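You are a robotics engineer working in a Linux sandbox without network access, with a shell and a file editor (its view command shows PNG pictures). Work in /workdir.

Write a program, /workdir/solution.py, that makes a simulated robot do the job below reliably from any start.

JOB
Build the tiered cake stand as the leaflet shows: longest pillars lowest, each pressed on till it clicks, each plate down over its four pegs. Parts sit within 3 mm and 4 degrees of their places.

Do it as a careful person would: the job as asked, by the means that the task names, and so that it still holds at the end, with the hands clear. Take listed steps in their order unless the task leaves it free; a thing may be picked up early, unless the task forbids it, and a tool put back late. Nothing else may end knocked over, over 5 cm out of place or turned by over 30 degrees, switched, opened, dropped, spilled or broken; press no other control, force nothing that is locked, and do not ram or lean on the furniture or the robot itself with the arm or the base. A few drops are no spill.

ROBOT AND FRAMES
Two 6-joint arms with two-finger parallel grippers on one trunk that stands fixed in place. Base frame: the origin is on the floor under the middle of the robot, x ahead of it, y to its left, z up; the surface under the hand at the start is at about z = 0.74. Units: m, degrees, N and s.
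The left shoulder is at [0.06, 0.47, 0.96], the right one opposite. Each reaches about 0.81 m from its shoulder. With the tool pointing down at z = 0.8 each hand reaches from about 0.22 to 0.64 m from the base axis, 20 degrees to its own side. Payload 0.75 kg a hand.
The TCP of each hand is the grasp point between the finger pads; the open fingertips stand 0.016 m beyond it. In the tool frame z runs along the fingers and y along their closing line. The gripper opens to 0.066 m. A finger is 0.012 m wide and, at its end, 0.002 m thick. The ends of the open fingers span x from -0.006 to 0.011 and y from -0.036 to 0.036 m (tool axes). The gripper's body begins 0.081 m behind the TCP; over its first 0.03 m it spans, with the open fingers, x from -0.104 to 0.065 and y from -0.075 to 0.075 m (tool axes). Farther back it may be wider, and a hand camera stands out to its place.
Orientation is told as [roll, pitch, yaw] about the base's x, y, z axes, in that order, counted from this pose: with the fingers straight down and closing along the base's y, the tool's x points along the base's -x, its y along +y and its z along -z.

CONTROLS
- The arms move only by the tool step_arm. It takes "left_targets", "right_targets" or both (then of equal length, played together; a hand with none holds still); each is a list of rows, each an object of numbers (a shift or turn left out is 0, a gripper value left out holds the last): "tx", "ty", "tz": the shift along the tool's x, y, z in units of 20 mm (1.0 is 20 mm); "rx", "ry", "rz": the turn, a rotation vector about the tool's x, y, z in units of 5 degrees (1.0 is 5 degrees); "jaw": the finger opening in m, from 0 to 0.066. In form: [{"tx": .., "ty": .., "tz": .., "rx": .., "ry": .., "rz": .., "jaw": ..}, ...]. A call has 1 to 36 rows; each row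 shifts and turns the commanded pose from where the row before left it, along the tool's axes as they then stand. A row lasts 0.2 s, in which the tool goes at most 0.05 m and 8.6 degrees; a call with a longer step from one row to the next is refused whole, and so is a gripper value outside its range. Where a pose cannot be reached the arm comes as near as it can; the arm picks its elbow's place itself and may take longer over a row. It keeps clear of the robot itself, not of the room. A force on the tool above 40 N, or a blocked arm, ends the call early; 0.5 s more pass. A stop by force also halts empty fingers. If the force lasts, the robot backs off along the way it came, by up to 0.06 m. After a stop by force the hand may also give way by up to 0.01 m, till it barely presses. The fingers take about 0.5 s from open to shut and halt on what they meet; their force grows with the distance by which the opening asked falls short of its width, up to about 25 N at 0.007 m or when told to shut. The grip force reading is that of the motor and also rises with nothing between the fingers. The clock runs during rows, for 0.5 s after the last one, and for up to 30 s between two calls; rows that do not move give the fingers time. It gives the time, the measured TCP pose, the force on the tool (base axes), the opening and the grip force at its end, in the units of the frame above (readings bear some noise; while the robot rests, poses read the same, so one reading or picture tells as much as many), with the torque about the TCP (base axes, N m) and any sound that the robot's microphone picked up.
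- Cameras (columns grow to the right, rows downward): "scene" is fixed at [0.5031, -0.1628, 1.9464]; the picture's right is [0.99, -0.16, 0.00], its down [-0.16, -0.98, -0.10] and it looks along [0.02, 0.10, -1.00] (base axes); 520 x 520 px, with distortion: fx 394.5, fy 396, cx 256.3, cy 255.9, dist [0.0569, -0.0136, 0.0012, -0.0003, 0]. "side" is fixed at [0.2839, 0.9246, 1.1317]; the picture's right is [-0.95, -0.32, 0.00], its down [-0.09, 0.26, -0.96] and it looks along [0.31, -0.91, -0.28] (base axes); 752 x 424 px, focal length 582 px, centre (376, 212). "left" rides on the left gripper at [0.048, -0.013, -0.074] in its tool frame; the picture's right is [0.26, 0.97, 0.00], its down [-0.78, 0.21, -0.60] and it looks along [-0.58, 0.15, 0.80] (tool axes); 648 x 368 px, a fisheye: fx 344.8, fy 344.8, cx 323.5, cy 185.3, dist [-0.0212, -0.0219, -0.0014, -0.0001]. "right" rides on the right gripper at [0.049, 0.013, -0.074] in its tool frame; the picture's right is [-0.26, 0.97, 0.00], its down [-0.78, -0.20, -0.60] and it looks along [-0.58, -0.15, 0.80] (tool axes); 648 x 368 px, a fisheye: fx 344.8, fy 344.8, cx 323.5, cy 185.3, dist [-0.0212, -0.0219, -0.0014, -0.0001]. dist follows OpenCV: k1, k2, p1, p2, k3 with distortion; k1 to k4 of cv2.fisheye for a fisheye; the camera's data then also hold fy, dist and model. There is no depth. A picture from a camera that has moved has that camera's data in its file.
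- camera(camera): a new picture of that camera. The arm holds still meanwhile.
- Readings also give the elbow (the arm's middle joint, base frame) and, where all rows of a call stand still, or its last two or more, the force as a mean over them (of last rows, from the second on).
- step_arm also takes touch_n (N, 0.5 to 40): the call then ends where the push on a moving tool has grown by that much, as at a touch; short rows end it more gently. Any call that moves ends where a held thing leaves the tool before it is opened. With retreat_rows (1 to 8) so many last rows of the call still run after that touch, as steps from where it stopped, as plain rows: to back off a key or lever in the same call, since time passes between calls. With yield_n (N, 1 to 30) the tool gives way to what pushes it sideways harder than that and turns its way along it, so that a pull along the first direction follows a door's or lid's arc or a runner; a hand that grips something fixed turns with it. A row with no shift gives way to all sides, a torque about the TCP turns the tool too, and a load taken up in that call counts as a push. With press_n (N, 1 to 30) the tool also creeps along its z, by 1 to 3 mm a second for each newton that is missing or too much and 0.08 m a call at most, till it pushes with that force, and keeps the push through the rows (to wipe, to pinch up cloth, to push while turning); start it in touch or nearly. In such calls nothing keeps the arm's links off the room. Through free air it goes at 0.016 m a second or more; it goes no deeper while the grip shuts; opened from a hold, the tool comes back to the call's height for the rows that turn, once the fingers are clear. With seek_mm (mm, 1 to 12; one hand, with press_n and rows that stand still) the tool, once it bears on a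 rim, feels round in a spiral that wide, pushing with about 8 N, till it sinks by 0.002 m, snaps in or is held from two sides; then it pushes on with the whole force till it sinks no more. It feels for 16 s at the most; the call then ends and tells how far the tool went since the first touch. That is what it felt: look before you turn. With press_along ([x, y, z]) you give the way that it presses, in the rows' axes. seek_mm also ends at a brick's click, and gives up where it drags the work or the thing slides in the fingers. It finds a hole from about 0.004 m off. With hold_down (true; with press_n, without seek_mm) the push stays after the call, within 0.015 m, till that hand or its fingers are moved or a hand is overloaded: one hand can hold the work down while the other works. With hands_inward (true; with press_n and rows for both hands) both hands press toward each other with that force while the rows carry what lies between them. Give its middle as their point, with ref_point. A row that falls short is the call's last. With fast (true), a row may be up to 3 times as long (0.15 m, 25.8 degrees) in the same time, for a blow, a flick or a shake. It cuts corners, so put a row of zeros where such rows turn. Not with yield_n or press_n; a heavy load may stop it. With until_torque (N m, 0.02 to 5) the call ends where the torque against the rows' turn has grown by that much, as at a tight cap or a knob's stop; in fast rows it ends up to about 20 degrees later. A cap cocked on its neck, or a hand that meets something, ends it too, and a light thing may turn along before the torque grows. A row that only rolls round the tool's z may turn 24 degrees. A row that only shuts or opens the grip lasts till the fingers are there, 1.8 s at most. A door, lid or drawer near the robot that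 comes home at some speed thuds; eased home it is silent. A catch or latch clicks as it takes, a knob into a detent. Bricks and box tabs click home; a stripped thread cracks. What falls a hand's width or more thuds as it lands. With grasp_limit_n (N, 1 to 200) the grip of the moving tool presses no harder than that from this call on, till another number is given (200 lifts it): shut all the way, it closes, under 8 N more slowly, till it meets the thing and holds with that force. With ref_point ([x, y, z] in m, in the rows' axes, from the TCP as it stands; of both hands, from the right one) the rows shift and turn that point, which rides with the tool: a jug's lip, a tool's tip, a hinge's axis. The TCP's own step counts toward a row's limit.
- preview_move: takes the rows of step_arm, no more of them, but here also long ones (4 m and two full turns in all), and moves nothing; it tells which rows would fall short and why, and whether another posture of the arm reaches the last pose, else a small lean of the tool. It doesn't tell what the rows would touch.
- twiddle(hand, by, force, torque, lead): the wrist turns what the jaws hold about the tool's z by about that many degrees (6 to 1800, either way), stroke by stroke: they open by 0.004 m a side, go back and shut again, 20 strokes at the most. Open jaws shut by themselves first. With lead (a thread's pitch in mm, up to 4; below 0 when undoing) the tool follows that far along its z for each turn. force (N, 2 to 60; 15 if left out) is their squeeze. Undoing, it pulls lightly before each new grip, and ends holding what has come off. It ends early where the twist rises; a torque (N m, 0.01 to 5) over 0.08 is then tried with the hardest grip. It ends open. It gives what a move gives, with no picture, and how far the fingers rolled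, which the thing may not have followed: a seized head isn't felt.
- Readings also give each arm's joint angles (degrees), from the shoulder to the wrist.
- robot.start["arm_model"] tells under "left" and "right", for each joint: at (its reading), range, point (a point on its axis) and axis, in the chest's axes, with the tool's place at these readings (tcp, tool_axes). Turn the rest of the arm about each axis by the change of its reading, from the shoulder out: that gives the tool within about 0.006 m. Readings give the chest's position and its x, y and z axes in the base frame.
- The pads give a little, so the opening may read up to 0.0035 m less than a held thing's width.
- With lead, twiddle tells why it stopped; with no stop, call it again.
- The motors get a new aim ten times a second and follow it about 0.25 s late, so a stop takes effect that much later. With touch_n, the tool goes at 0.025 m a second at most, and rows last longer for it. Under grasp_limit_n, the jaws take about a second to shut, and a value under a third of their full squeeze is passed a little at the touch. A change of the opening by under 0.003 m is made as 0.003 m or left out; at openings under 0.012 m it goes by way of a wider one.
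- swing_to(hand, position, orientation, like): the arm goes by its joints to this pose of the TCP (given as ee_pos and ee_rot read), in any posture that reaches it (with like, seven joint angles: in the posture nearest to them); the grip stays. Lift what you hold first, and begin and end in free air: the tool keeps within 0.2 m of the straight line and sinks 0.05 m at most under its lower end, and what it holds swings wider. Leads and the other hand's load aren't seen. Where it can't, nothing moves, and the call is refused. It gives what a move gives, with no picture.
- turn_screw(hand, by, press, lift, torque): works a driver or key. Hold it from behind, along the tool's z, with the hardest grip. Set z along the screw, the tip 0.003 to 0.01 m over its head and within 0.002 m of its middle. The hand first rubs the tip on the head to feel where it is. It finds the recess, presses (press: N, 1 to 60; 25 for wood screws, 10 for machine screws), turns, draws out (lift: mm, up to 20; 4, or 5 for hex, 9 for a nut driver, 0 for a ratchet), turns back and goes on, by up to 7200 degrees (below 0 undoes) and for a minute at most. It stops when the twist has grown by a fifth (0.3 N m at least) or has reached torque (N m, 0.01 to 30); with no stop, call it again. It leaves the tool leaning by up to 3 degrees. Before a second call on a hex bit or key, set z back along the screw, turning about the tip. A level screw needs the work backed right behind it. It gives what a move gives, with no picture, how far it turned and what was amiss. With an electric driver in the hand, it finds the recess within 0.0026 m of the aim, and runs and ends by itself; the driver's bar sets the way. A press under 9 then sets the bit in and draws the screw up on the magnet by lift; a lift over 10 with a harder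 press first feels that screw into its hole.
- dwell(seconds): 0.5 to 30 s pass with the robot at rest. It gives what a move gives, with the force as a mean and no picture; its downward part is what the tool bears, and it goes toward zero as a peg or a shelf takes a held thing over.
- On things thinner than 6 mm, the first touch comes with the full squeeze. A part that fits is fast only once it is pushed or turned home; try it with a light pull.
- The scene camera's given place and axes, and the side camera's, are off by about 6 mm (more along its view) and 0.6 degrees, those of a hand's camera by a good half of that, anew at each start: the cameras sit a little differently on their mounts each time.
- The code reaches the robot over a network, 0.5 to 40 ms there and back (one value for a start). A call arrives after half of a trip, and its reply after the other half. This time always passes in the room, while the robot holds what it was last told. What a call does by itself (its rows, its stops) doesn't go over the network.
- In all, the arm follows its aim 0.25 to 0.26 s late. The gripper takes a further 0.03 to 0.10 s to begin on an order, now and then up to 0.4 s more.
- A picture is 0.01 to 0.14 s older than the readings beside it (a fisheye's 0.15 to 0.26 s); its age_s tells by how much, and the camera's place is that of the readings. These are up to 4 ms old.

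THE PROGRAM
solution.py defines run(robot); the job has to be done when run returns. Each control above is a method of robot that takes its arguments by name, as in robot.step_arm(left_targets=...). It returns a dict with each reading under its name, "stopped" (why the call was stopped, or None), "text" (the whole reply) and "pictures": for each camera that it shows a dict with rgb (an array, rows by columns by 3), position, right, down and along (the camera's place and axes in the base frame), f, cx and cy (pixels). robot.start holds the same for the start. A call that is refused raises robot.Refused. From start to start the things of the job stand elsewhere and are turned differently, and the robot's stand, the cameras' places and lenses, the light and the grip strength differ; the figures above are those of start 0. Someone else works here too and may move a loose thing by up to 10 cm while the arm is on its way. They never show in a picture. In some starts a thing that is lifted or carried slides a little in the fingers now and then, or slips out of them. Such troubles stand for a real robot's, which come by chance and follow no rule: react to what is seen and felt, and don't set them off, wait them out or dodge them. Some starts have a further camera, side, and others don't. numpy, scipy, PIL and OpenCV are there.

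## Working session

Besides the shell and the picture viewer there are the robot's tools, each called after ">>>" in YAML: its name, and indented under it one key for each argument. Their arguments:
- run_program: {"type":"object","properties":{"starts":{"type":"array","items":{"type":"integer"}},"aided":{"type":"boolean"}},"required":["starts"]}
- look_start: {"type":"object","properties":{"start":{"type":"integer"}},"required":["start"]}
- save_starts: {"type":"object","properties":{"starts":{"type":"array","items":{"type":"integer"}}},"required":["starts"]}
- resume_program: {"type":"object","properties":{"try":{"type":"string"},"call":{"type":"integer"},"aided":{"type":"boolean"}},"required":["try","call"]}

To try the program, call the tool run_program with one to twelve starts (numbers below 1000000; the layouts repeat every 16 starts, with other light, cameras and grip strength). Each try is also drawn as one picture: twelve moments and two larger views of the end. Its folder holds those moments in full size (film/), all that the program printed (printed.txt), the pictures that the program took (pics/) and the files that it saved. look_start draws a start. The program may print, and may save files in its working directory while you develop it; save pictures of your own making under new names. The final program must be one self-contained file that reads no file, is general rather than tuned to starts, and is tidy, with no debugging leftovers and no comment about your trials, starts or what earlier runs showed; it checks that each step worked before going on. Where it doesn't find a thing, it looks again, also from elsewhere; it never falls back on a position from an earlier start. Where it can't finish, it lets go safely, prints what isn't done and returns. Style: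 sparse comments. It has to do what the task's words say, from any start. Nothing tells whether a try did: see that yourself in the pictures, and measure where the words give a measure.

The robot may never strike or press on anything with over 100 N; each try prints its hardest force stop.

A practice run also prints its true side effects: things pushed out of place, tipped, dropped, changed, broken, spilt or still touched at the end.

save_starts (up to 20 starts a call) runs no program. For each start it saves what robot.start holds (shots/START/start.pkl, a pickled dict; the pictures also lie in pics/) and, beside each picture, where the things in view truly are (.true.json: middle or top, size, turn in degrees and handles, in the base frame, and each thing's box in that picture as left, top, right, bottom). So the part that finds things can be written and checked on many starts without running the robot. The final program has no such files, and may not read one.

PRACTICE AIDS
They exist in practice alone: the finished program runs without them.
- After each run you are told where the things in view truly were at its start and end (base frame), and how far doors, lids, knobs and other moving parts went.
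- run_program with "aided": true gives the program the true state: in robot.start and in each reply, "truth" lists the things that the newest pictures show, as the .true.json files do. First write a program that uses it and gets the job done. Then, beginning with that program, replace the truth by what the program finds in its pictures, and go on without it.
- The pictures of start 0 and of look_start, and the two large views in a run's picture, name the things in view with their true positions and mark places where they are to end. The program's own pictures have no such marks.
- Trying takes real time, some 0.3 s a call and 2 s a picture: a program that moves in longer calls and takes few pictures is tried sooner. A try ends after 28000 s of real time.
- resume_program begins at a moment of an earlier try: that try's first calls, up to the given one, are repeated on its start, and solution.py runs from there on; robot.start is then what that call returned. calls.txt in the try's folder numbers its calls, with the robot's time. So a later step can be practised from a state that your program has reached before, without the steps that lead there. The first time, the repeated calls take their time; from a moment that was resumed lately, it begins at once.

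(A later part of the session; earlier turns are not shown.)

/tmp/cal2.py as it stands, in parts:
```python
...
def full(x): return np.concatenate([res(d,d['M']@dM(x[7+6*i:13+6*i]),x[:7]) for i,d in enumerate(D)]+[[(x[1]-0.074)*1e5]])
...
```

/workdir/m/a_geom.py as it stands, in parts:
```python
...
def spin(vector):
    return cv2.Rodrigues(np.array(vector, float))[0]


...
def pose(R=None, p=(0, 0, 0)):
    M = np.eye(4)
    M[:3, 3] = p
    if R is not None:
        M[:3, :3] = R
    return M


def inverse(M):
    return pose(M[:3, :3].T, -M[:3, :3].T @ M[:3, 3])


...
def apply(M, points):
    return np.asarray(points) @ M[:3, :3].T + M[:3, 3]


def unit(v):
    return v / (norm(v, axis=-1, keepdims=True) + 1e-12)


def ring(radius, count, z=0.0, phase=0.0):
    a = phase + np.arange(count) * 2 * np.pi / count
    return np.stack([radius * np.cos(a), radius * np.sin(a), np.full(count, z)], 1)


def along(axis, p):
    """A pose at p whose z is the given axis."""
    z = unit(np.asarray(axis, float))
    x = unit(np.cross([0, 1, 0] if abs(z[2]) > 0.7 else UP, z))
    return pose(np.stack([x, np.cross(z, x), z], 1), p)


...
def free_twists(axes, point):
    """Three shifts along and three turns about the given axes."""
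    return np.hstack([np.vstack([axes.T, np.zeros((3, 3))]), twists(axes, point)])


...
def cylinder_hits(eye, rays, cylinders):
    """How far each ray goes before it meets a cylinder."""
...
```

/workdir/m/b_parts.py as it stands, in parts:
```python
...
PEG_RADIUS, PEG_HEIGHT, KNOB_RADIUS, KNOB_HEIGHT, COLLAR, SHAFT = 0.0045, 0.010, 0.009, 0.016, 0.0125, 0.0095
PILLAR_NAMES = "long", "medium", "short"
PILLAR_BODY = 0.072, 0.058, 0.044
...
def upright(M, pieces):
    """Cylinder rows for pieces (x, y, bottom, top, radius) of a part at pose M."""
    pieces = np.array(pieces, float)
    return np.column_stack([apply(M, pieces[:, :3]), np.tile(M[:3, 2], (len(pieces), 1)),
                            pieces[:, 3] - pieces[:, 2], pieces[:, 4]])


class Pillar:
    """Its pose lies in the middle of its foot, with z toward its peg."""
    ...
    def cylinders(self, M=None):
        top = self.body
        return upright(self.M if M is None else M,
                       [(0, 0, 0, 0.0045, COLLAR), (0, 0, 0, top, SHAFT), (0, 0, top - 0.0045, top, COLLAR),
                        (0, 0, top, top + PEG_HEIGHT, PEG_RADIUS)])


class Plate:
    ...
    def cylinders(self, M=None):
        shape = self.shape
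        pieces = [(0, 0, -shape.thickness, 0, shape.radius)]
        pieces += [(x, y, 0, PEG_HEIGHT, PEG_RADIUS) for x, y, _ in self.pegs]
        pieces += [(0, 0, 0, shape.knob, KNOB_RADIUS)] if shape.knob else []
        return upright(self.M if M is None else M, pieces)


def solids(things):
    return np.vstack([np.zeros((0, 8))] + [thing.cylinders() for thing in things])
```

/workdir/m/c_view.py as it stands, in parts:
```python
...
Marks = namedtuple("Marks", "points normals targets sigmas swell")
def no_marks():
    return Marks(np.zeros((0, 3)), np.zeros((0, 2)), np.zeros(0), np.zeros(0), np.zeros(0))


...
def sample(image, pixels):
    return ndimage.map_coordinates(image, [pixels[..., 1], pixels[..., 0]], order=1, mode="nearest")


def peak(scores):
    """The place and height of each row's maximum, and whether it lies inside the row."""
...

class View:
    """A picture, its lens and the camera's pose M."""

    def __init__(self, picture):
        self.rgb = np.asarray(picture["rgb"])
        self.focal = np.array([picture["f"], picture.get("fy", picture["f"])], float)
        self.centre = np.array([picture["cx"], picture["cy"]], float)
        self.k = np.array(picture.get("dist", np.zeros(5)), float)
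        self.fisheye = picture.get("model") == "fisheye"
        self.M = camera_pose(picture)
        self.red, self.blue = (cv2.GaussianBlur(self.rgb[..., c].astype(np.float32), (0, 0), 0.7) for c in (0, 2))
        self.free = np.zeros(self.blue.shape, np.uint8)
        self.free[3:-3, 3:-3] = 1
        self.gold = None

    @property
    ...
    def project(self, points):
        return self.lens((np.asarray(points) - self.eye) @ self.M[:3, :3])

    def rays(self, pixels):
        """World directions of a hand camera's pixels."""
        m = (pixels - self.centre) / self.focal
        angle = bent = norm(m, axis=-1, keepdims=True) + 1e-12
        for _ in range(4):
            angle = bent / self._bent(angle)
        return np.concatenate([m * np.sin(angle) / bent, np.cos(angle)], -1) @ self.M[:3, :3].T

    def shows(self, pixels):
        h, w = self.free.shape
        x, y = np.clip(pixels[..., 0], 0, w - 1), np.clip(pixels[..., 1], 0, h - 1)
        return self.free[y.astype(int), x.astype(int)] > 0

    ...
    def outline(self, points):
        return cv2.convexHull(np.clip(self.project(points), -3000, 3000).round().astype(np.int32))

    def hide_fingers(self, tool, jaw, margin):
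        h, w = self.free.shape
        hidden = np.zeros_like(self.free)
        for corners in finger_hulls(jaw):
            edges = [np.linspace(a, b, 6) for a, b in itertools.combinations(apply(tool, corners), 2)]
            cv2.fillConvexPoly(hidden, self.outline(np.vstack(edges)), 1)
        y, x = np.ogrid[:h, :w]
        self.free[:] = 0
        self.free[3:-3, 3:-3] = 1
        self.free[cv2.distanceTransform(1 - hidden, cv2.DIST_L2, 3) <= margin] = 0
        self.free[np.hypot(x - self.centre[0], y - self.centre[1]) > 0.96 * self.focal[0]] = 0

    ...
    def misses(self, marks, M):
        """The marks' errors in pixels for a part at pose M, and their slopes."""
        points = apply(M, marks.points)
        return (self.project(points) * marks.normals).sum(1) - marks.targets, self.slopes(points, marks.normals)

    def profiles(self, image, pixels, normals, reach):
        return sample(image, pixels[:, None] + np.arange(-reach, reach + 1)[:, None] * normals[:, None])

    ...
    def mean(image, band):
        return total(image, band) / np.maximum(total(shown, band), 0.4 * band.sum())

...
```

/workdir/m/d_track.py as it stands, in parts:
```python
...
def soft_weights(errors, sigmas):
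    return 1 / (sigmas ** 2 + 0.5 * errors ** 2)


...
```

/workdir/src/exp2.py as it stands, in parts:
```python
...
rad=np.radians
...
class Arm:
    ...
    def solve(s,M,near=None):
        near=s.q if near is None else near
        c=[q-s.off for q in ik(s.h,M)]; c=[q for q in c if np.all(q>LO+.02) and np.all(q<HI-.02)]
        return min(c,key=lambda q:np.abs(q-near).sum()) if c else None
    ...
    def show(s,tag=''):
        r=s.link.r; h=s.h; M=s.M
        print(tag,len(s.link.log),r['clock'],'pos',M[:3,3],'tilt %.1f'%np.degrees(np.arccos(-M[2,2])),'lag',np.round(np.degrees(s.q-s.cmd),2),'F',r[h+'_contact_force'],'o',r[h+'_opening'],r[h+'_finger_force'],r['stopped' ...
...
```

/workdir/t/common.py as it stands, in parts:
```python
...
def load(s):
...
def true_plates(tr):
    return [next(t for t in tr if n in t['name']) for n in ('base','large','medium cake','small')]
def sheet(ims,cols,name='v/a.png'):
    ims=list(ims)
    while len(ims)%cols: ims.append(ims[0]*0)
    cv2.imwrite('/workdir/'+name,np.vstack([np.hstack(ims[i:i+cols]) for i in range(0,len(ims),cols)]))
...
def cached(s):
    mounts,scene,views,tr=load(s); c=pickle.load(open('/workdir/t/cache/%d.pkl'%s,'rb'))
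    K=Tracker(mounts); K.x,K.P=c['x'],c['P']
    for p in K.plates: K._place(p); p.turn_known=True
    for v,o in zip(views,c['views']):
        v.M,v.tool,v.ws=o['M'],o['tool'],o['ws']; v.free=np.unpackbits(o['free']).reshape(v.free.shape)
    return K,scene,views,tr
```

View /workdir/v/a.png

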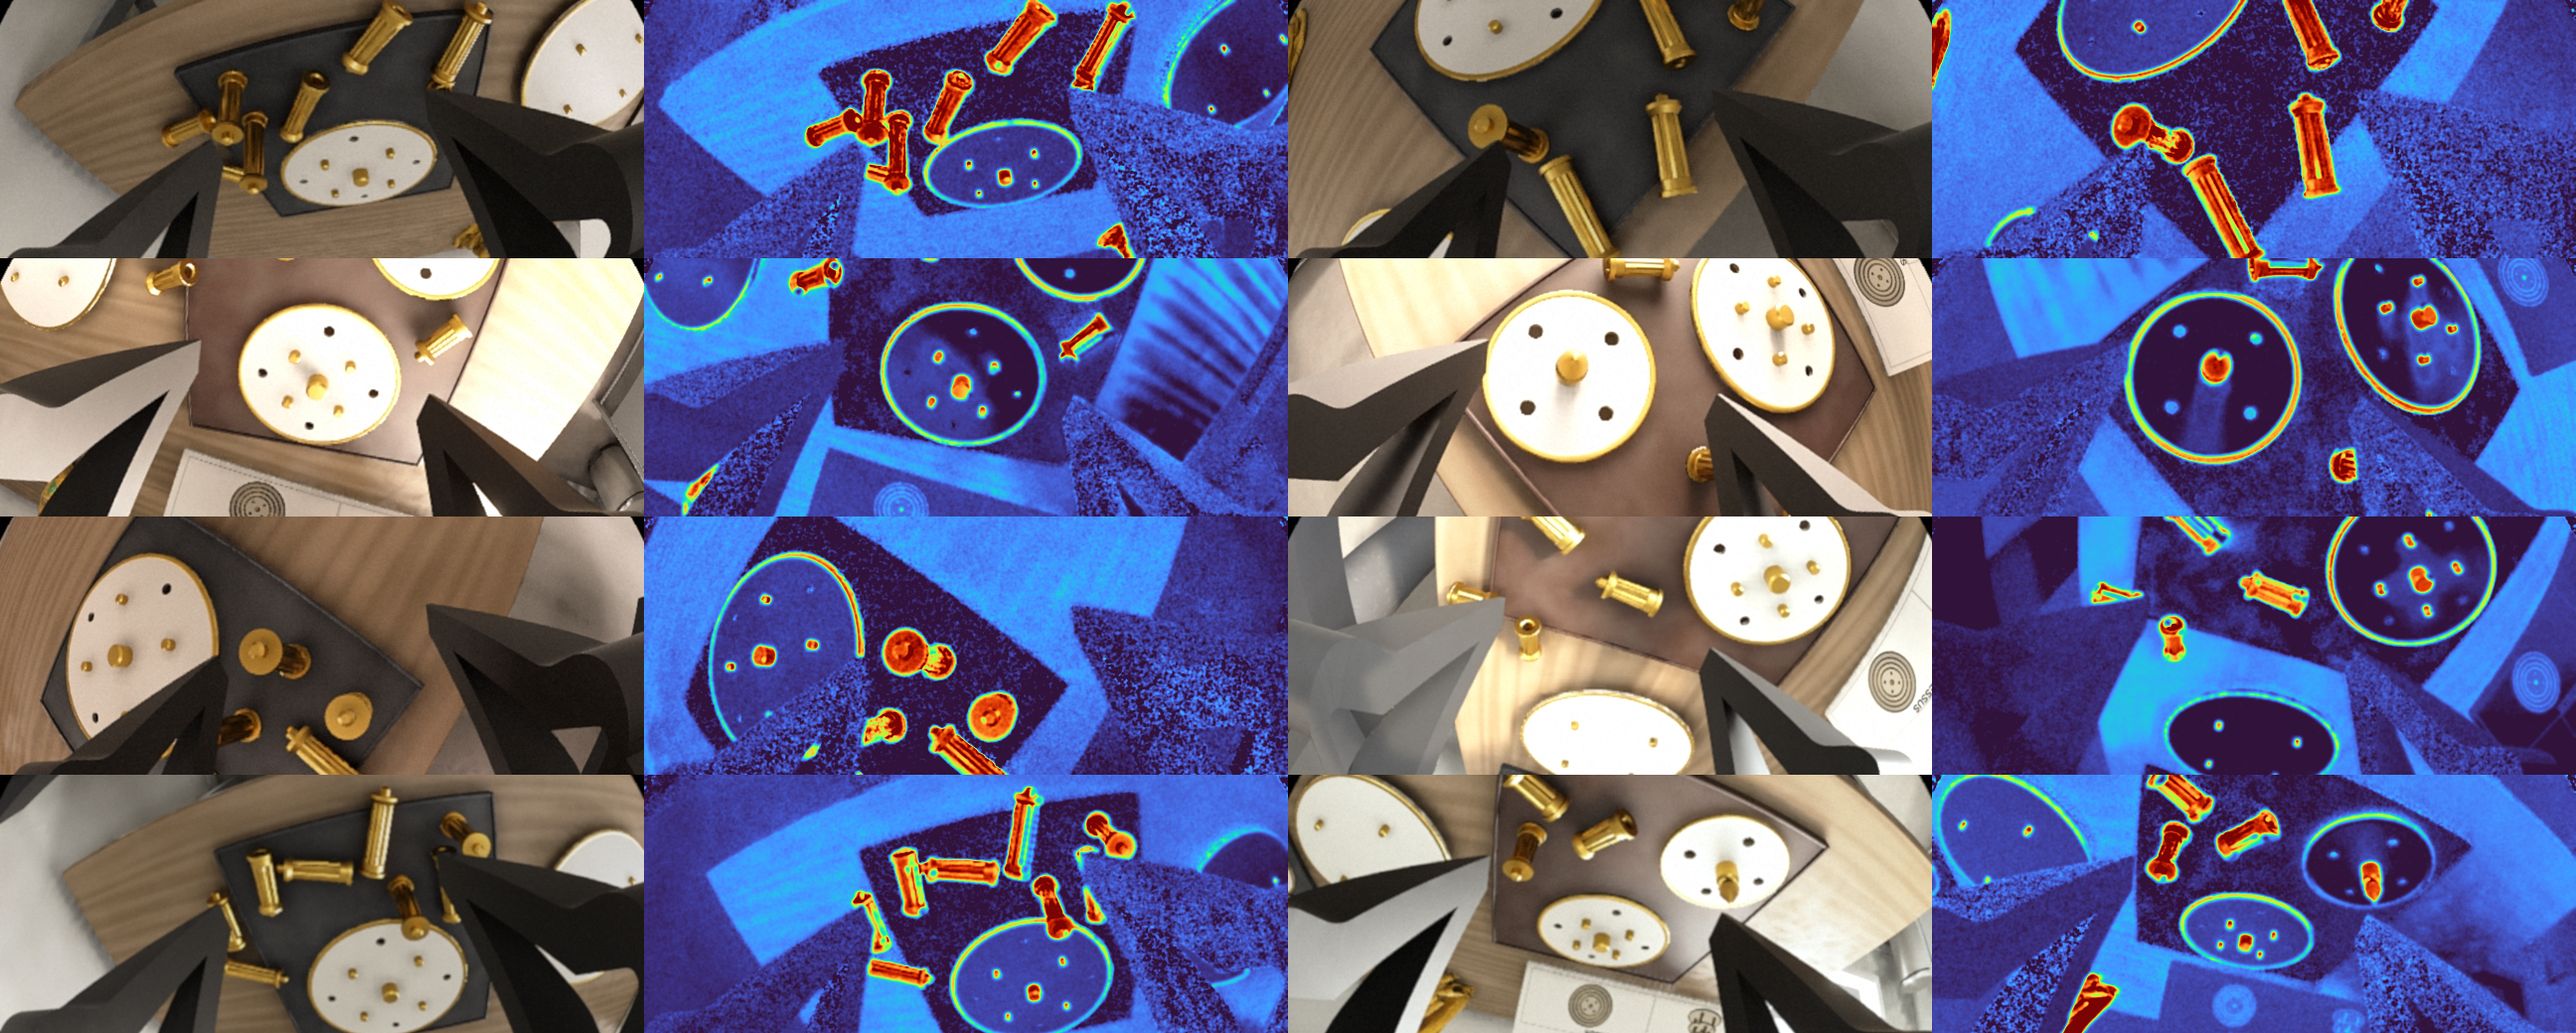

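```bash
cd /workdir; python - <<'E'
import re
p='m/b_parts.py'; s=open(p).read()
s=s.replace('''        return upright(self.M if M is None else M,
                       [(0, 0, 0, 0.0045, COLLAR), (0, 0, 0, top, SHAFT), (0, 0, top - 0.0045, top, COLLAR),
                        (0, 0, top, top + PEG_HEIGHT, PEG_RADIUS)])
''','''        return upright(self.M if M is None else M,
                       [(0, 0, 0, top, SHAFT), (0, 0, 0, 0.003, COLLAR), (0, 0, top - 0.003, top, COLLAR),
                        (0, 0, top, top + PEG_HEIGHT - 0.001, PEG_RADIUS)])
''')
open(p,'w').write(s)
p='m/c_view.py'; s=open(p).read()
s=s.replace('''        self.red, self.blue = (cv2.GaussianBlur(self.rgb[..., c].astype(np.float32), (0, 0), 0.7) for c in (0, 2))
''','''        self.red, self.green, self.blue = cv2.split(cv2.GaussianBlur(self.rgb.astype(np.float32), (0, 0), 0.7))
        self.gold = 1.6 * np.log(self.green + 6) - np.log(self.blue + 6) - 0.6 * np.log(self.red + 6)
''').replace('''        self.gold = None
''','')
s=s.replace('''    def hide_fingers(self''','''    def silhouette(self, cylinders):
        mask = np.zeros_like(self.free)
        for row in cylinders:
            corners = apply(along(row[3:6], row[:3]), np.vstack([ring(row[7], 20), ring(row[7], 20, row[6])]))
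            if ((corners - self.eye) @ self.M[:3, 2]).min() > 0.01:
                cv2.fillConvexPoly(mask, self.outline(corners), 1)
        return mask

    def hide_fingers(self''')
open(p,'w').write(s)
E
cat > m/e_pillars.py <<'E'


# ---------------------------------------------------------------- finding pillars

def outline_points(view, cylinders):
    """Points of a pillar's outline, with their pixels and outward normals."""
    M = along(cylinders[0, 3:6], cylinders[0, :3])
    eye = apply(inverse(M), view.eye)
    points, tangents = [], []
    for row in cylinders[1:]:
        bottom = (row[:3] - M[:3, 3]) @ M[:3, 2]
        count = int(np.clip(row[7] * view.focal[0] / norm(row[:3] - view.eye), 8, 40))
        for z in (bottom, bottom + row[6]):
            points.append(ring(row[7], count, z))
            tangents.append(ring(1, count, phase=np.pi / 2))
    heights = np.arange(0.014, cylinders[0, 6] - 0.008, 0.005)
    for sign in (1, -1):
        angle = np.arctan2(eye[1], eye[0]) + sign * np.arccos(min(1, SHAFT / np.hypot(eye[0], eye[1])))
        points.append(ring(SHAFT, 1, phase=angle) + heights[:, None] * UP)
        tangents.append(np.tile(UP, (len(heights), 1)))
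    points, tangents = apply(M, np.vstack(points)), np.vstack(tangents) @ M[:3, :3].T
    pixels = view.project(points)
    normals = unit(view.project(points + 1e-4 * tangents) - pixels)[:, ::-1] * [1, -1]
    ahead, behind = (np.isfinite(cylinder_hits(view.eye, view.rays(pixels + step * normals), cylinders))
                     for step in (0.3, -0.3))
    edge = ahead != behind
    return points[edge], pixels[edge], (normals * np.where(ahead, -1, 1)[:, None])[edge]


def edge_marks(view, pillar, others, reach, held=False):
    """Where the pillar's gold ends, and how many such points should show."""
    own = pillar.cylinders()
    points, pixels, normals = outline_points(view, own)
    beside = view.rays(pixels + 3 * normals)
    good = np.isinf(cylinder_hits(view.eye, beside, np.vstack([own, others])))
    good &= cylinder_hits(view.eye, view.rays(pixels), others) > norm(points - view.eye, axis=1)
    good &= view.clear_of_fingers(points) if held else view.shows(pixels) & view.shows(pixels + 3 * normals)
    points, pixels, normals = points[good], pixels[good], normals[good]
    if not len(points):
        return no_marks(), 0
    gold = np.clip(view.profiles(view.gold, pixels, normals, reach + 4), 0, 0.55)
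    colour = np.stack([view.profiles(image, pixels, normals, reach + 4) for image in (view.red, view.green, view.blue)])
    drop = (gold[:, :-6] + gold[:, 1:-5] - gold[:, 5:-1] - gold[:, 6:]) / 2
    steps = np.arange(-reach - 1, reach + 2)
    contrast = norm(colour[..., 2:-4] - colour[..., 4:-2], axis=0)
    merit = np.maximum(drop, 0) * np.sqrt(contrast) * np.exp(-0.5 * (steps / reach) ** 2)
    rows, rough = np.arange(len(points)), merit.argmax(1)
    at, height, inside = peak(contrast * (np.abs(steps - steps[rough][:, None]) <= 2))
    good = inside & (np.abs(at - rough) < 1.6) & (drop[rows, rough] > 0.13) & (height > 8)
    targets = (pixels * normals).sum(1) + at - reach - 1
    return Marks(apply(inverse(pillar.M), points[good]), normals[good], targets[good], np.full(good.sum(), 0.7),
                 np.ones(good.sum())), len(points)


def fit_pillar(pillar, views, others, sigmas, reaches=(8, 5, 3), held=False):
    """Moves the pillar onto its outlines; sigmas tell how freely it shifts and turns in its own axes.

    Gives the share of the outline that was found.
    """
    first, middle = pillar.M, pillar.middle
    T = free_twists(first[:3, :3].T, middle)
    x, stiffness = np.zeros(6), np.diag(1 / np.square(sigmas))
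    for reach in reaches:
        found = [edge_marks(view, pillar, others, reach, held) for view in views]
        for _ in range(2):
            A, b, near = stiffness.copy(), stiffness @ x, 0
            for view, (marks, _) in zip(views, found):
                errors, slopes = view.misses(marks, pillar.M)
                J, w = slopes @ T, 0.3 * soft_weights(errors, marks.sigmas * reach / 3)
                A, b, near = A + J.T @ (J * w[:, None]), b + J.T @ (w * errors), near + (np.abs(errors) < 1.5).sum()
            x = x - np.linalg.solve(A, b)
            R = first[:3, :3] @ spin(x[3:])
            pillar.M = pose(R, middle + first[:3, :3] @ x[:3] - R[:, 2] * pillar.body / 2)
    return near / (sum(count for _, count in found) + 10)


def fit_loose(pillar, views, others, reaches=(8, 5, 3)):
    if pillar.standing:
        pillar.M = pose(p=pillar.M[:3, 3])
        return fit_pillar(pillar, views, others, [0.005, 0.005, 0.003, 0.003, 0.003, 1e-4], reaches)
    pillar.M = along(pillar.M[:3, 2], pillar.M[:3, 3])
    return fit_pillar(pillar, views, others, [0.005, 0.003, 0.007, 0.07, 0.15, 1e-4], reaches)


def explain(view, evidence, mask):
    return np.where(cv2.dilate(mask, np.ones((5, 5))) > 0, np.minimum(evidence, 0), evidence)


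def gold_evidence(view, plates, pillars=()):
    """Above zero for gold that these things don't explain, below zero where no pillar can be."""
    evidence = np.clip((view.gold - 0.33) / 0.1, -1.5, 1)
    faces, known = np.zeros_like(view.free), view.silhouette(solids(pillars))
    for plate in plates:
        rows = plate.cylinders()
        face = view.silhouette(upright(plate.M, [(0, 0, 0, 0, plate.shape.white - 0.003)]))
        known |= view.silhouette(rows[:1]) & ~face | view.silhouette(np.vstack([rows[1:], solids(plate.pillars())]))
        faces |= face
    glint = (view.green > 200) & (faces == 0) & (cv2.dilate(view.gold, np.ones((7, 7))) > 0.4)
    evidence[glint] = np.maximum(evidence[glint], 0.3)
    return explain(view, evidence, known) * view.free


def support(pillar, views, evidences):
    """The evidence within the pillar's outlines: its sum, and its mean."""
    masks = [view.silhouette(pillar.cylinders()) & view.free for view in views]
    total = sum(float(evidence[mask > 0].sum()) for mask, evidence in zip(masks, evidences))
    return total, total / (sum(int(mask.sum()) for mask in masks) + 200)


def find_pillars(views, plates, known, low, high, floor=TABLE + 0.005):
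    """The pillars that lie or stand within a box, the clearest first."""
    step, turns = 0.003, rad(np.arange(0, 180, 10))
    grid = np.stack(np.meshgrid(np.arange(low[0], high[0], step), np.arange(low[1], high[1], step)), -1)
    layers = [np.dstack([grid, np.full(grid.shape[:2], floor + z)]) for z in (0.012, 0.025, 0.038)]
    pixels = [view.project(np.array(layers)) for view in views]
    shown = [view.shows(at) for view, at in zip(views, pixels)]
    y, x = np.mgrid[-9:10, -9:10] * step
    bars = [(np.abs(x * np.cos(a) + y * np.sin(a)) < 0.024) & (np.abs(y * np.cos(a) - x * np.sin(a)) < 0.007)
            for a in turns]
    evidences = [gold_evidence(view, plates, known) for view in views]
    found, tried = [], np.zeros((2,) + grid.shape[:2], bool)
    for _ in range(30):
        hull = sum(sample(cv2.blur(e, (3, 3)), at) * seen for e, at, seen in zip(evidences, pixels, shown))
        hull = (hull / (sum(shown) + 1.0)).astype(np.float32)
        lying = np.array([cv2.filter2D(hull[0], -1, bar / bar.sum()) for bar in bars])
        scores = np.array([cv2.blur(hull.mean(0), (3, 3)), lying.max(0)]) * ~tried
        if scores.max() < 0.15:
            break
        others, trials = solids([*known, *found, *(p for plate in plates for p in plate.pillars())]), []
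        best = np.unravel_index(scores.argmax(), scores.shape)[1:]
        distance = norm(grid - grid[best], axis=-1)
        for kind, score in enumerate(scores * (distance < 0.016)):
            at = np.unravel_index(score.argmax(), score.shape)
            if score[at] < 0.5 * scores.max():
                continue
            tried[kind] |= norm(grid - grid[at], axis=-1) < 0.012
            axis = ring(1, 1, phase=turns[lying[:, at[0], at[1]].argmax()])[0]
            for tier, body in enumerate(PILLAR_BODY):
                starts = [pose(p=[*grid[at], floor])] if kind == 0 else [
                    along(way * axis, layers[0][at] + axis * (slide - way * body / 2))
                    for way in (1, -1) for slide in np.arange(-0.024, 0.025, 0.006)]
                pillars = sorted((Pillar(tier, M) for M in starts), key=lambda p: -support(p, views, evidences)[0])
                trials += {round(p.M[:3, 2] @ axis): p for p in pillars[::-1]}.values()
        shares = [fit_loose(pillar, views, others) for pillar in trials]
        sums = [support(pillar, views, evidences) for pillar in trials]
        best = int(np.argmax([total * (0.5 + share) for (total, _), share in zip(sums, shares)]))
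        trials[best].note = (round(scores.max(), 2), round(shares[best], 2), round(sums[best][1], 2), sorted([int(t * (0.5 + s)) for (t, _), s in zip(sums, shares)])[::-1][:3])  # DEV
        if shares[best] > 0.3 and sums[best][1] > 0.3:
            found.append(trials[best])
            evidences = [explain(view, e, view.silhouette(found[-1].cylinders())) for view, e in zip(views, evidences)]
        else: REJ.append(trials[best])  # DEV
    return found
REJ = []  # DEV
E
cat > t/det.py <<'E'
exec(open('/workdir/t/common.py').read())
def tpill(tr):
    return [t for t in tr if 'pillar' in t['name']]
for s in map(int,sys.argv[1:]):
    K,scene,views,tr=cached(s); TP=true_plates(tr); T=tpill(tr)
    for h in SIDES:
        t0=time.time(); vs=[v for v in views if v.side==h]; REJ.clear()
        c=K.plates[1].M[:3,3] if h=='right' else (K.plates[2].M[:3,3]+K.plates[3].M[:3,3])/2
        lo,hi=(c[:2]+[-0.32,-0.3],c[:2]+[0.08,0.2]) if h=='right' else (c[:2]+[-0.27,-0.27],c[:2]+[0.15,0.22])
        f=find_pillars(vs,K.plates,[],lo,hi)
        ref=K.plates[1] if h=='right' else K.plates[2]; off=ref.M[:3,3]-np.array(TP[ref.level]['centre']); off[2]=0
        print(s,h,len(f),'%.1fs'%(time.time()-t0))
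        for p in f+REJ:
            c=apply(p.M,UP*(p.body+0.01)/2)-off; t=min(T,key=lambda t:norm(c-t['centre']))
            print('   ','REJ' if p in REJ else '',PILLAR_NAMES[p.tier],t['name'].split()[0],((c-t['centre'])*1e3).round(1),'tilt %.0f'%np.degrees(np.arccos(p.M[2,2])),t['tilt'],'yaw %.0f'%np.degrees(np.arctan2(p.M[1,2],p.M[0,2])),t['yaw'],p.note)
E
python t/det.py 24 26
```

```text
24 right 8 7.1s
     long long [-0.4  0.3  0.5] tilt 90 90 yaw -31 58.0 (np.float32(0.9), np.float64(0.7), 0.85, [22606, 19644, 17124])
     long long [-0.7  0.5  0.9] tilt 0 0 yaw -144 -90.0 (np.float32(0.87), np.float64(0.72), 0.83, [13351, 8501, 6183])
     medium medium [-0.6  0.8  1. ] tilt 0 0 yaw -58 -90.0 (np.float32(0.87), np.float64(0.79), 0.87, [10913, 7877, 6994])
     medium medium [ 0.5  0.9 -0.6] tilt 90 90 yaw -41 -131.0 (np.float32(0.86), np.float64(0.61), 0.81, [14643, 12879, 9221])
     long long [-0.6  1.8 -0.8] tilt 92 91 yaw 157 -114.0 (np.float32(0.83), np.float64(0.58), 0.74, [8910, 7360, 6157])
     long long [0.3 1.  0.9] tilt 0 0 yaw -156 -90.0 (np.float32(0.82), np.float64(0.78), 0.54, [7149, 4867, 3921])
     medium medium [-1.5  0.  -1. ] tilt 98 101 yaw -126 -161.0 (np.float32(0.78), np.float64(0.56), 0.8, [5486, 4521, 3795])
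     medium medium [ 2.2 -7.7 -1.5] tilt 98 81 yaw -74 -18.0 (np.float32(0.7), np.float64(0.6), 0.76, [6340, 6189, 4319])
24 left 3 4.4s
     short short [-0.2  0.6  1.9] tilt 0 0 yaw -164 -87.0 (np.float32(0.88), np.float64(0.79), 0.82, [11981, 8830, 2755])
     short short [-0.5  1.   1.8] tilt 0 0 yaw -117 -87.0 (np.float32(0.83), np.float64(0.83), 0.75, [10366, 6396, 1598])
     short short [-0.5  0.4  0.3] tilt 91 91 yaw -29 -121.0 (np.float32(0.81), np.float64(0.64), 0.63, [9644, 8392, 3877])
    REJ short short [ 1.5  2.7 -6.7] tilt 87 91 yaw 116 -166.0 (np.float32(0.56), np.float64(0.37), 0.26, [632, 379, 42])
    REJ short short [ 1.5  3.1 -6.5] tilt 88 91 yaw 114 -166.0 (np.float32(0.24), np.float64(0.47), 0.28, [753, 330, 12])
    REJ short short [ 0.1  2.1 -6. ] tilt 89 91 yaw 111 -166.0 (np.float32(0.22), np.float64(0.29), 0.21, [491, 368, -19])
26 right 8 6.8s
     medium medium [0.5 0.2 0.5] tilt 92 91 yaw 87 95.0 (np.float32(0.87), np.float64(0.59), 0.86, [11725, 11633, 8923])
     long long [-0.1 -0.2  2.6] tilt 0 0 yaw -135 -90.0 (np.float32(0.84), np.float64(0.82), 0.73, [15828, 10591, 8119])
     medium medium [-0.1 -0.   1.6] tilt 0 0 yaw -134 -90.0 (np.float32(0.83), np.float64(0.81), 0.77, [8027, 5396, 4605])
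     medium medium [0.  0.5 0.6] tilt 91 91 yaw -14 75.0 (np.float32(0.82), np.float64(0.6), 0.75, [14253, 11956, 8801])
     long long [-0.3  0.3  2. ] tilt 0 0 yaw 144 -90.0 (np.float32(0.81), np.float64(0.76), 0.7, [7493, 5042, 3714])
     long long [ 1.  -0.2  0.4] tilt 92 90 yaw 31 -58.0 (np.float32(0.8), np.float64(0.58), 0.89, [6036, 5412, 4629])
     medium medium [-0.4  0.   0.5] tilt 91 91 yaw 147 57.0 (np.float32(0.79), np.float64(0.63), 0.84, [6427, 5977, 4656])
     long long [-0.1 -0.5  1.4] tilt 99 100 yaw -89 -31.0 (np.float32(0.78), np.float64(0.66), 0.85, [7693, 6238, 5057])
26 left 4 3.3s
     short short [ 0.3 -0.2  3.2] tilt 0 0 yaw -148 -83.0 (np.float32(0.87), np.float64(0.78), 0.73, [10766, 6480, 2017])
     short short [ 1.2 -1.2  1.8] tilt 100 105 yaw -60 -28.0 (np.float32(0.78), np.float64(0.49), 0.64, [5818, 3962, 2886])
     short short [ 1.   0.5 -0.2] tilt 91 91 yaw -26 -117.0 (np.float32(0.54), np.float64(0.43), 0.31, [1513, 1050, -23])
     short short [ 0.8 -1.1  0.3] tilt 88 91 yaw -17 -109.0 (np.float32(0.53), np.float64(0.47), 0.4, [4687, 3741, 1705])
```

```bash
cd /workdir; cat >> t/common.py <<'E'
def zone(K,h):
    c=K.plates[1].M[:3,3] if h=='right' else (K.plates[2].M[:3,3]+K.plates[3].M[:3,3])/2
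    return (c[:2]+[-0.32,-0.3],c[:2]+[0.08,0.2]) if h=='right' else (c[:2]+[-0.27,-0.27],c[:2]+[0.15,0.22])
def crop(v,p,others=np.zeros((0,8)),Z=3,half=50,held=False):
    c=v.project(p.middle); im=cv2.warpAffine(v.rgb[...,::-1].copy(),np.array([[Z,0,Z*(half-c[0])],[0,Z,Z*(half-c[1])]]),(2*half*Z,2*half*Z),flags=cv2.INTER_CUBIC)
    to=lambda px:tuple(((px-c+half)*Z).round().astype(int).tolist())
    _,px,n=outline_points(v,p.cylinders())
    for a in px: cv2.circle(im,to(a),1,(255,0,0),-1)
    m,_=edge_marks(v,p,others,3,held)
    if len(m.targets):
        e,_=v.misses(m,p.M); px=v.project(apply(p.M,m.points))-e[:,None]*m.normals
        for a in px: cv2.circle(im,to(a),1,(0,0,255),-1)
    return im
E
cat > t/det2.py <<'E'
exec(open('/workdir/t/common.py').read())
ims=[]
for s,h,idx in ((24,'right',[7,0]),(26,'right',[0]),(24,'left',[3]),(26,'left',[2])):
    K,scene,views,tr=cached(s); vs=[v for v in views if v.side==h]; REJ.clear()
    f=find_pillars(vs,K.plates,[],*zone(K,h))+REJ
    for i in idx:
        p=f[i]; w=sorted(vs,key=lambda v:-(v.silhouette(p.cylinders())&v.free).sum())[:6]
        ims+=[crop(v,p) for v in w]
sheet(ims,6)
E
python t/det2.py
```

```text
/workdir/t/det2.py:7: RuntimeWarning: overflow encountered in scalar negative
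  p=f[i]; w=sorted(vs,key=lambda v:-(v.silhouette(p.cylinders())&v.free).sum())[:6]
```

View /workdir/v/a.png

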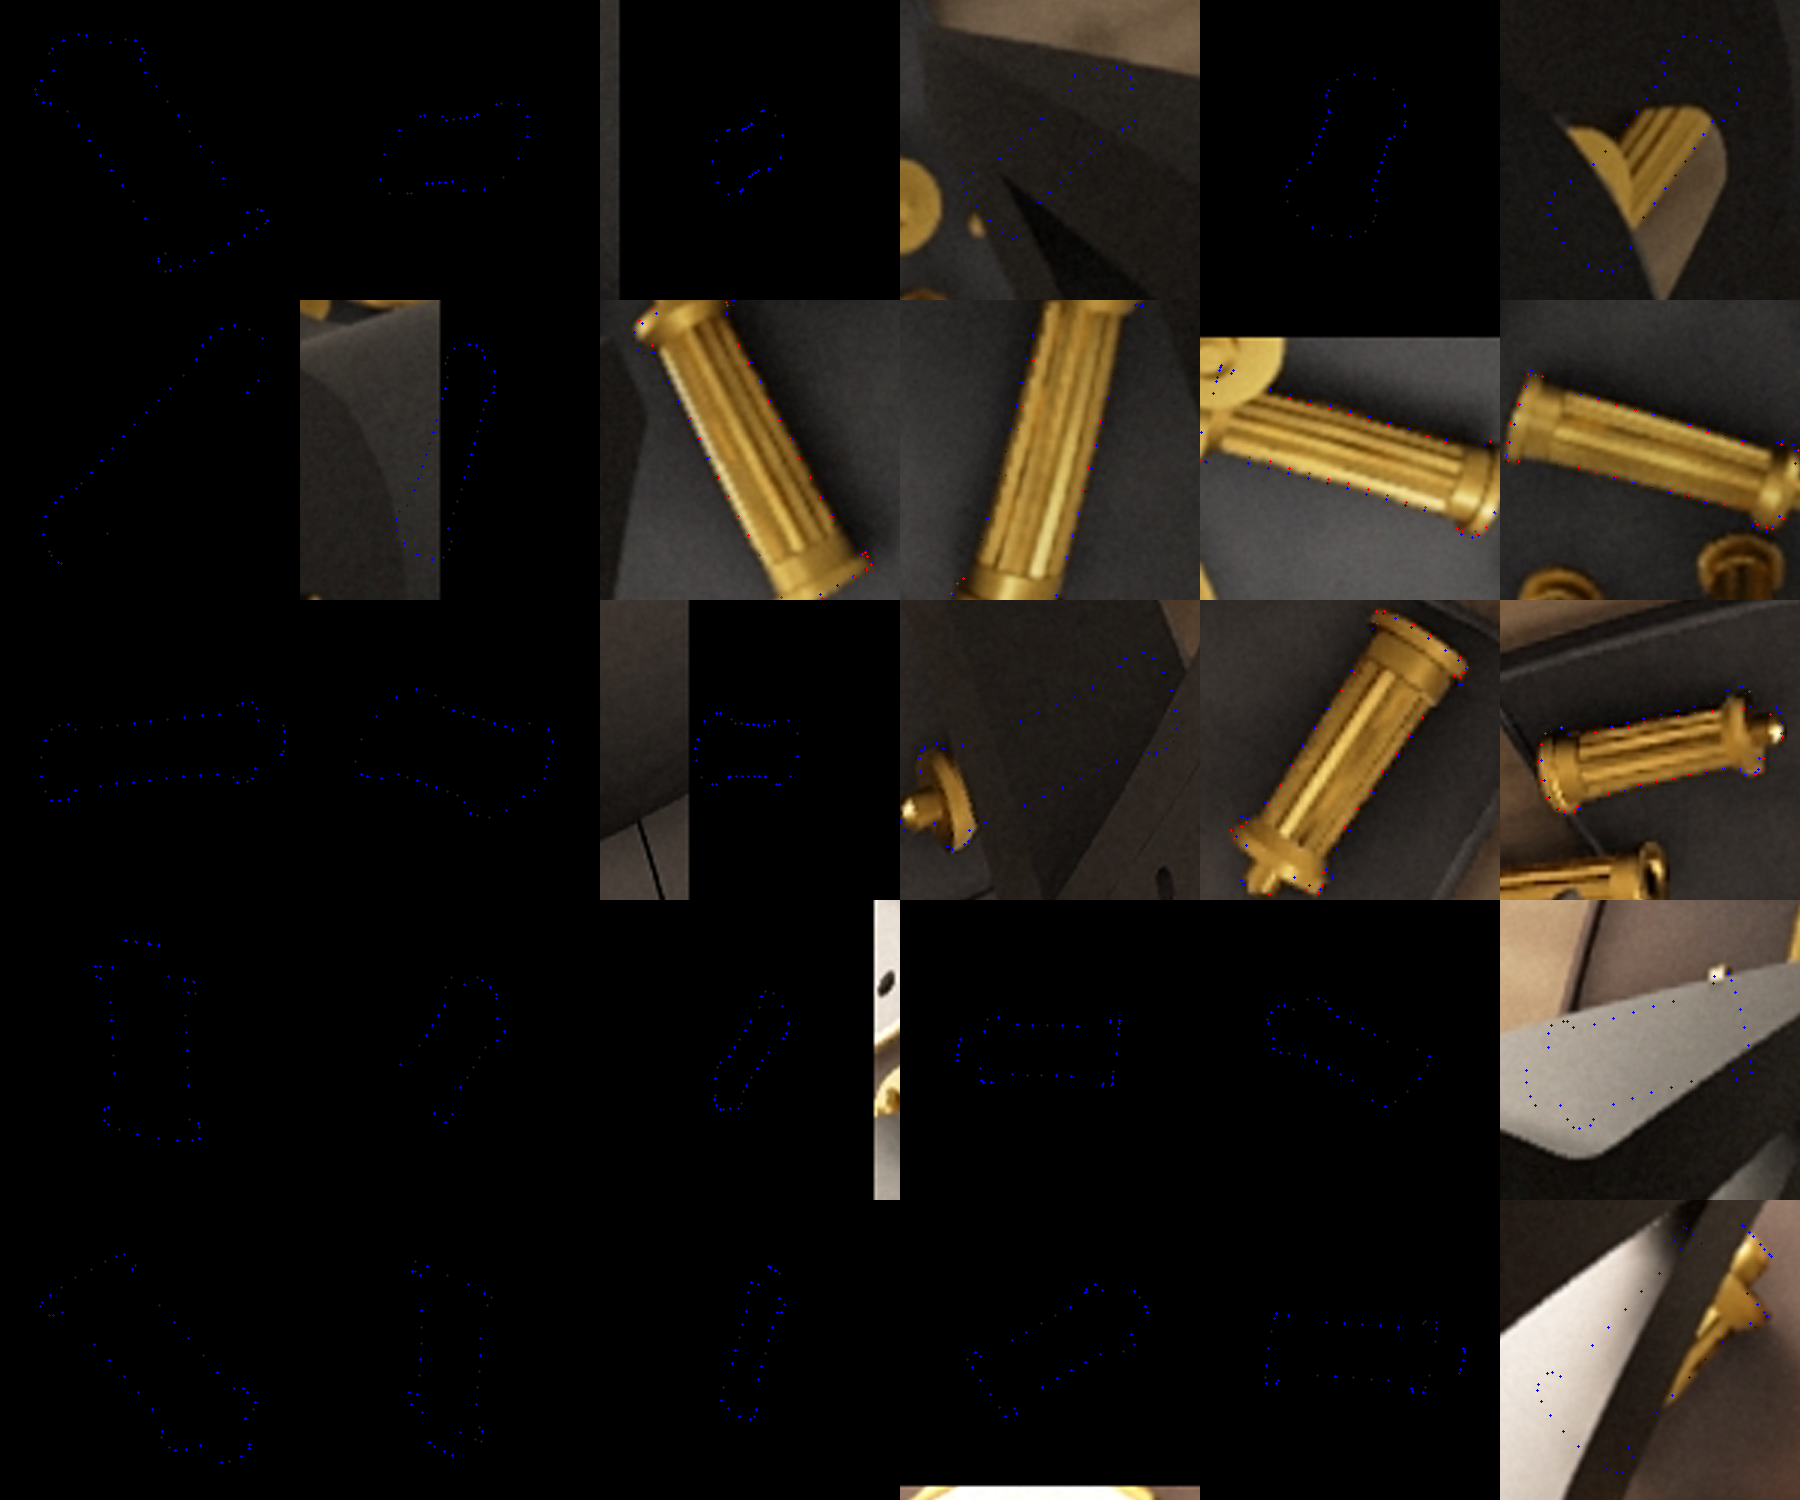

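```bash
cd /workdir; sed -i 's/key=lambda v:-(v.silhouette(p.cylinders())&v.free).sum()/key=lambda v:-int((v.silhouette(p.cylinders())\&v.free).sum())/' t/det2.py; python t/det2.py
```

```text
(no output)
```

View /workdir/v/a.png

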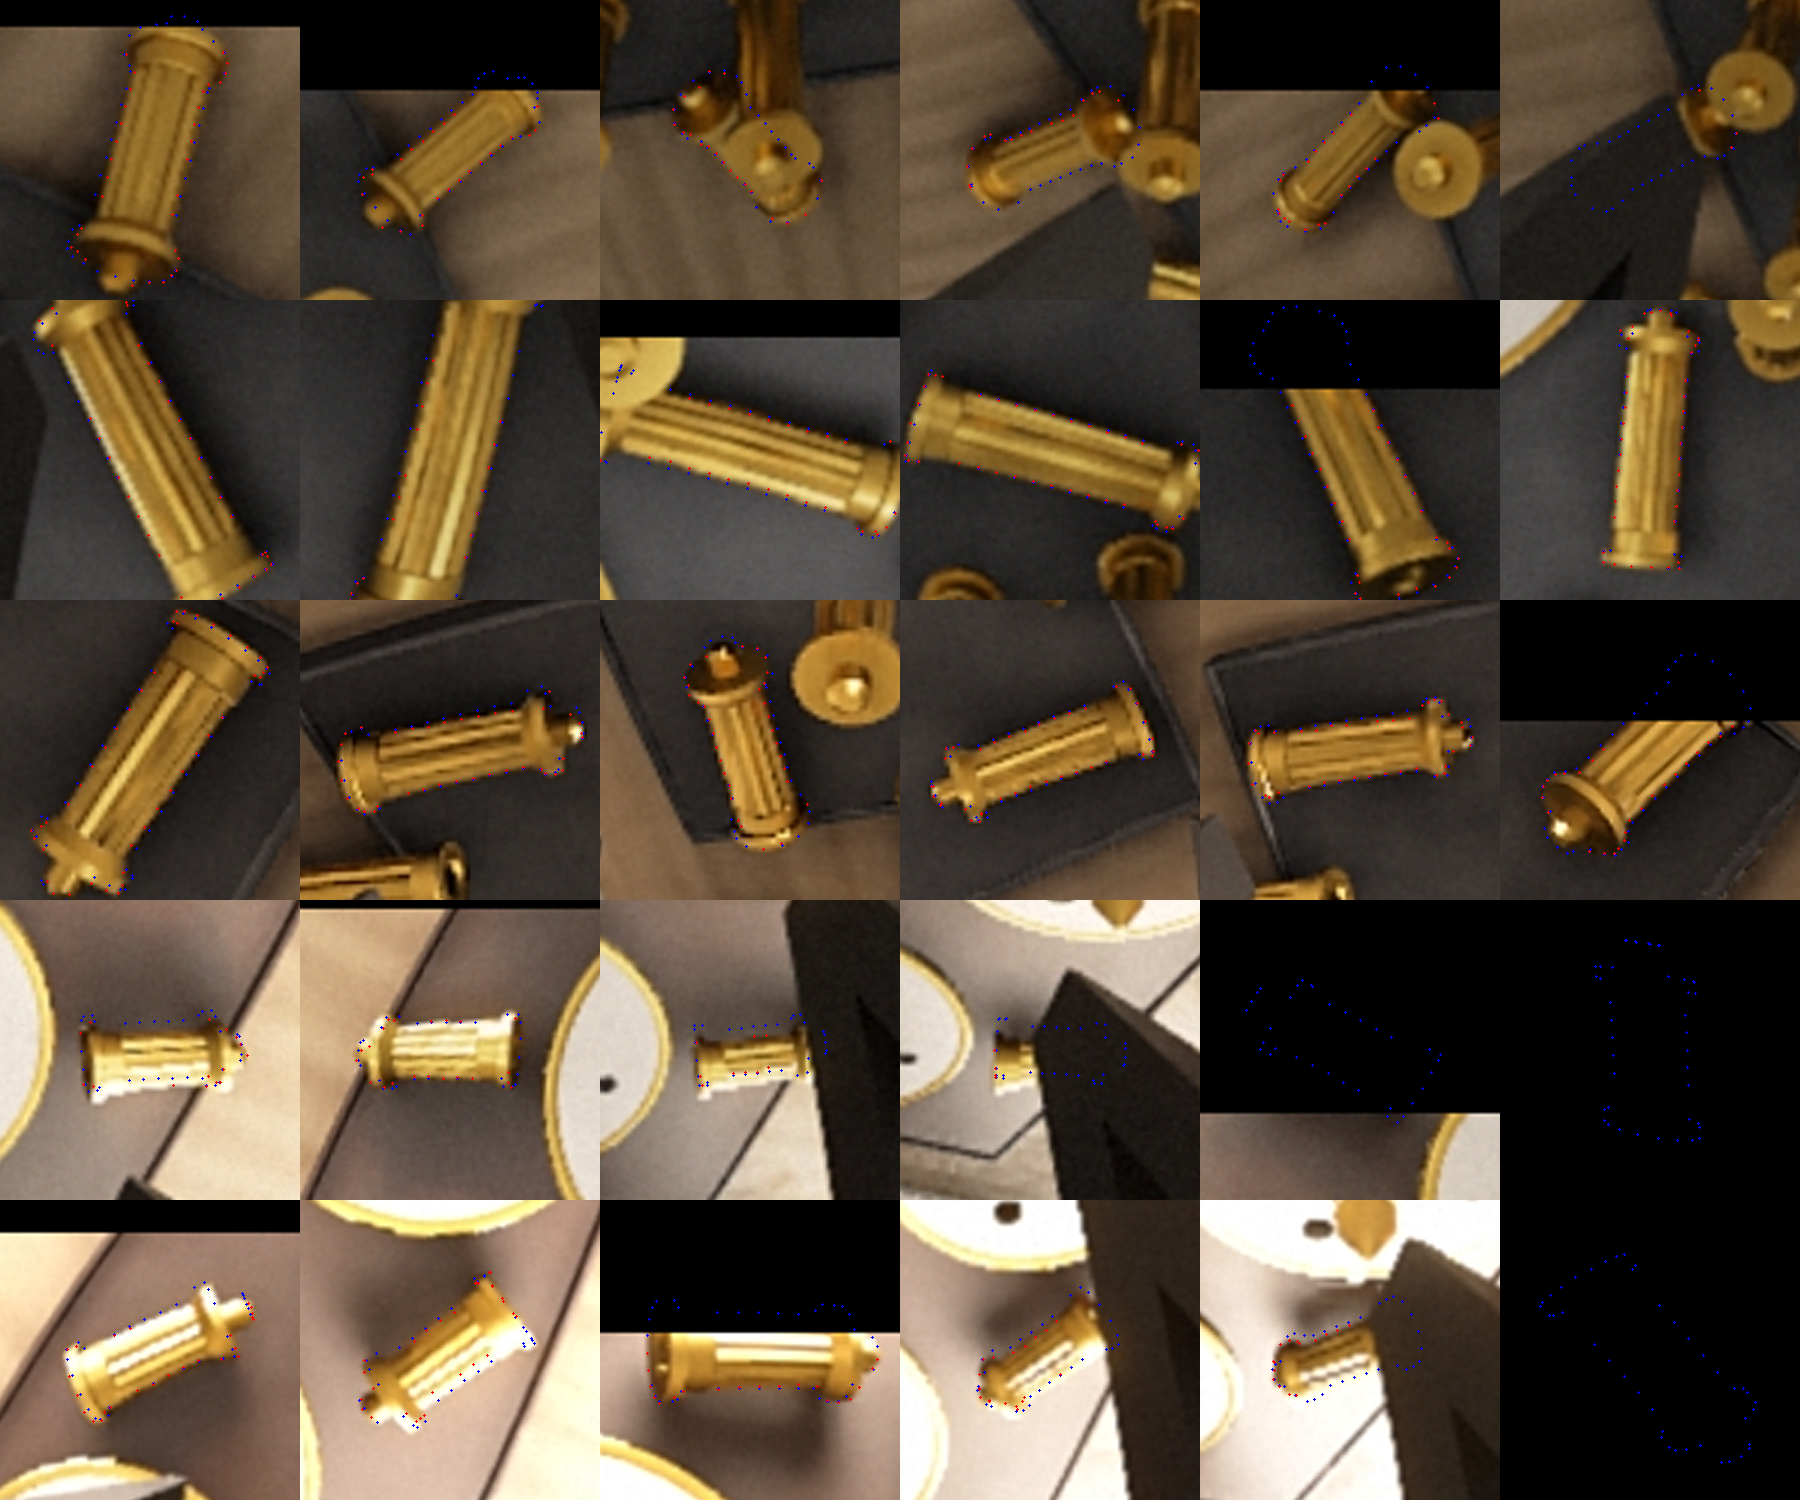

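```bash
cd /workdir; python - <<'E'
p='m/c_view.py'; s=open(p).read()
s=s.replace('''        self.gold = 1.6 * np.log(self.green + 6) - np.log(self.blue + 6) - 0.6 * np.log(self.red + 6)
''','''        self.gold = goldness(self.red, self.green, self.blue)
''')
s=s.replace('''class View:
''','''def goldness(red, green, blue):
    """About 0.2 on wood and over 0.4 on gold, the narrow white glints on gold included."""
    gold = 1.6 * np.log(green + 6) - np.log(blue + 6) - 0.6 * np.log(red + 6)
    glint = cv2.morphologyEx(green, cv2.MORPH_TOPHAT, cv2.getStructuringElement(cv2.MORPH_ELLIPSE, (19, 19)))
    near = cv2.dilate(cv2.blur(gold, (3, 3)), cv2.getStructuringElement(cv2.MORPH_ELLIPSE, (17, 17))) > 0.4
    return gold + 0.55 * near * np.clip(glint / 30 - 0.3, 0, 1) * np.clip((green - 185) / 50, 0, 1)


class View:
''')
open(p,'w').write(s)
p='m/e_pillars.py'; s=open(p).read()
s=s.replace('''    faces, known = np.zeros_like(view.free), view.silhouette(solids(pillars))
''','''    known = view.silhouette(solids(pillars))
''').replace('''        faces |= face
    glint = (view.green > 200) & (faces == 0) & (cv2.dilate(view.gold, np.ones((7, 7))) > 0.4)
    evidence[glint] = np.maximum(evidence[glint], 0.3)
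''','')
open(p,'w').write(s)
E
cat > t/g1.py <<'E'
exec(open('/workdir/t/common.py').read())
ims=[]
for s,tags in ((24,['left0','left7']),(26,['left0','left9']),(25,['left3','left6']),(20,['right1','left2'])):
    mounts,scene,views,tr=load(s)
    for v in views:
        if v.tag in tags:
            g=v.gold; im=cv2.applyColorMap(np.clip(g*255/0.8,0,255).astype(np.uint8),cv2.COLORMAP_TURBO)
            ims+=[v.rgb[...,::-1][:240,80:560],im[:240,80:560]]
sheet(ims,4)
E
python t/g1.py
```

```text
(no output)
```

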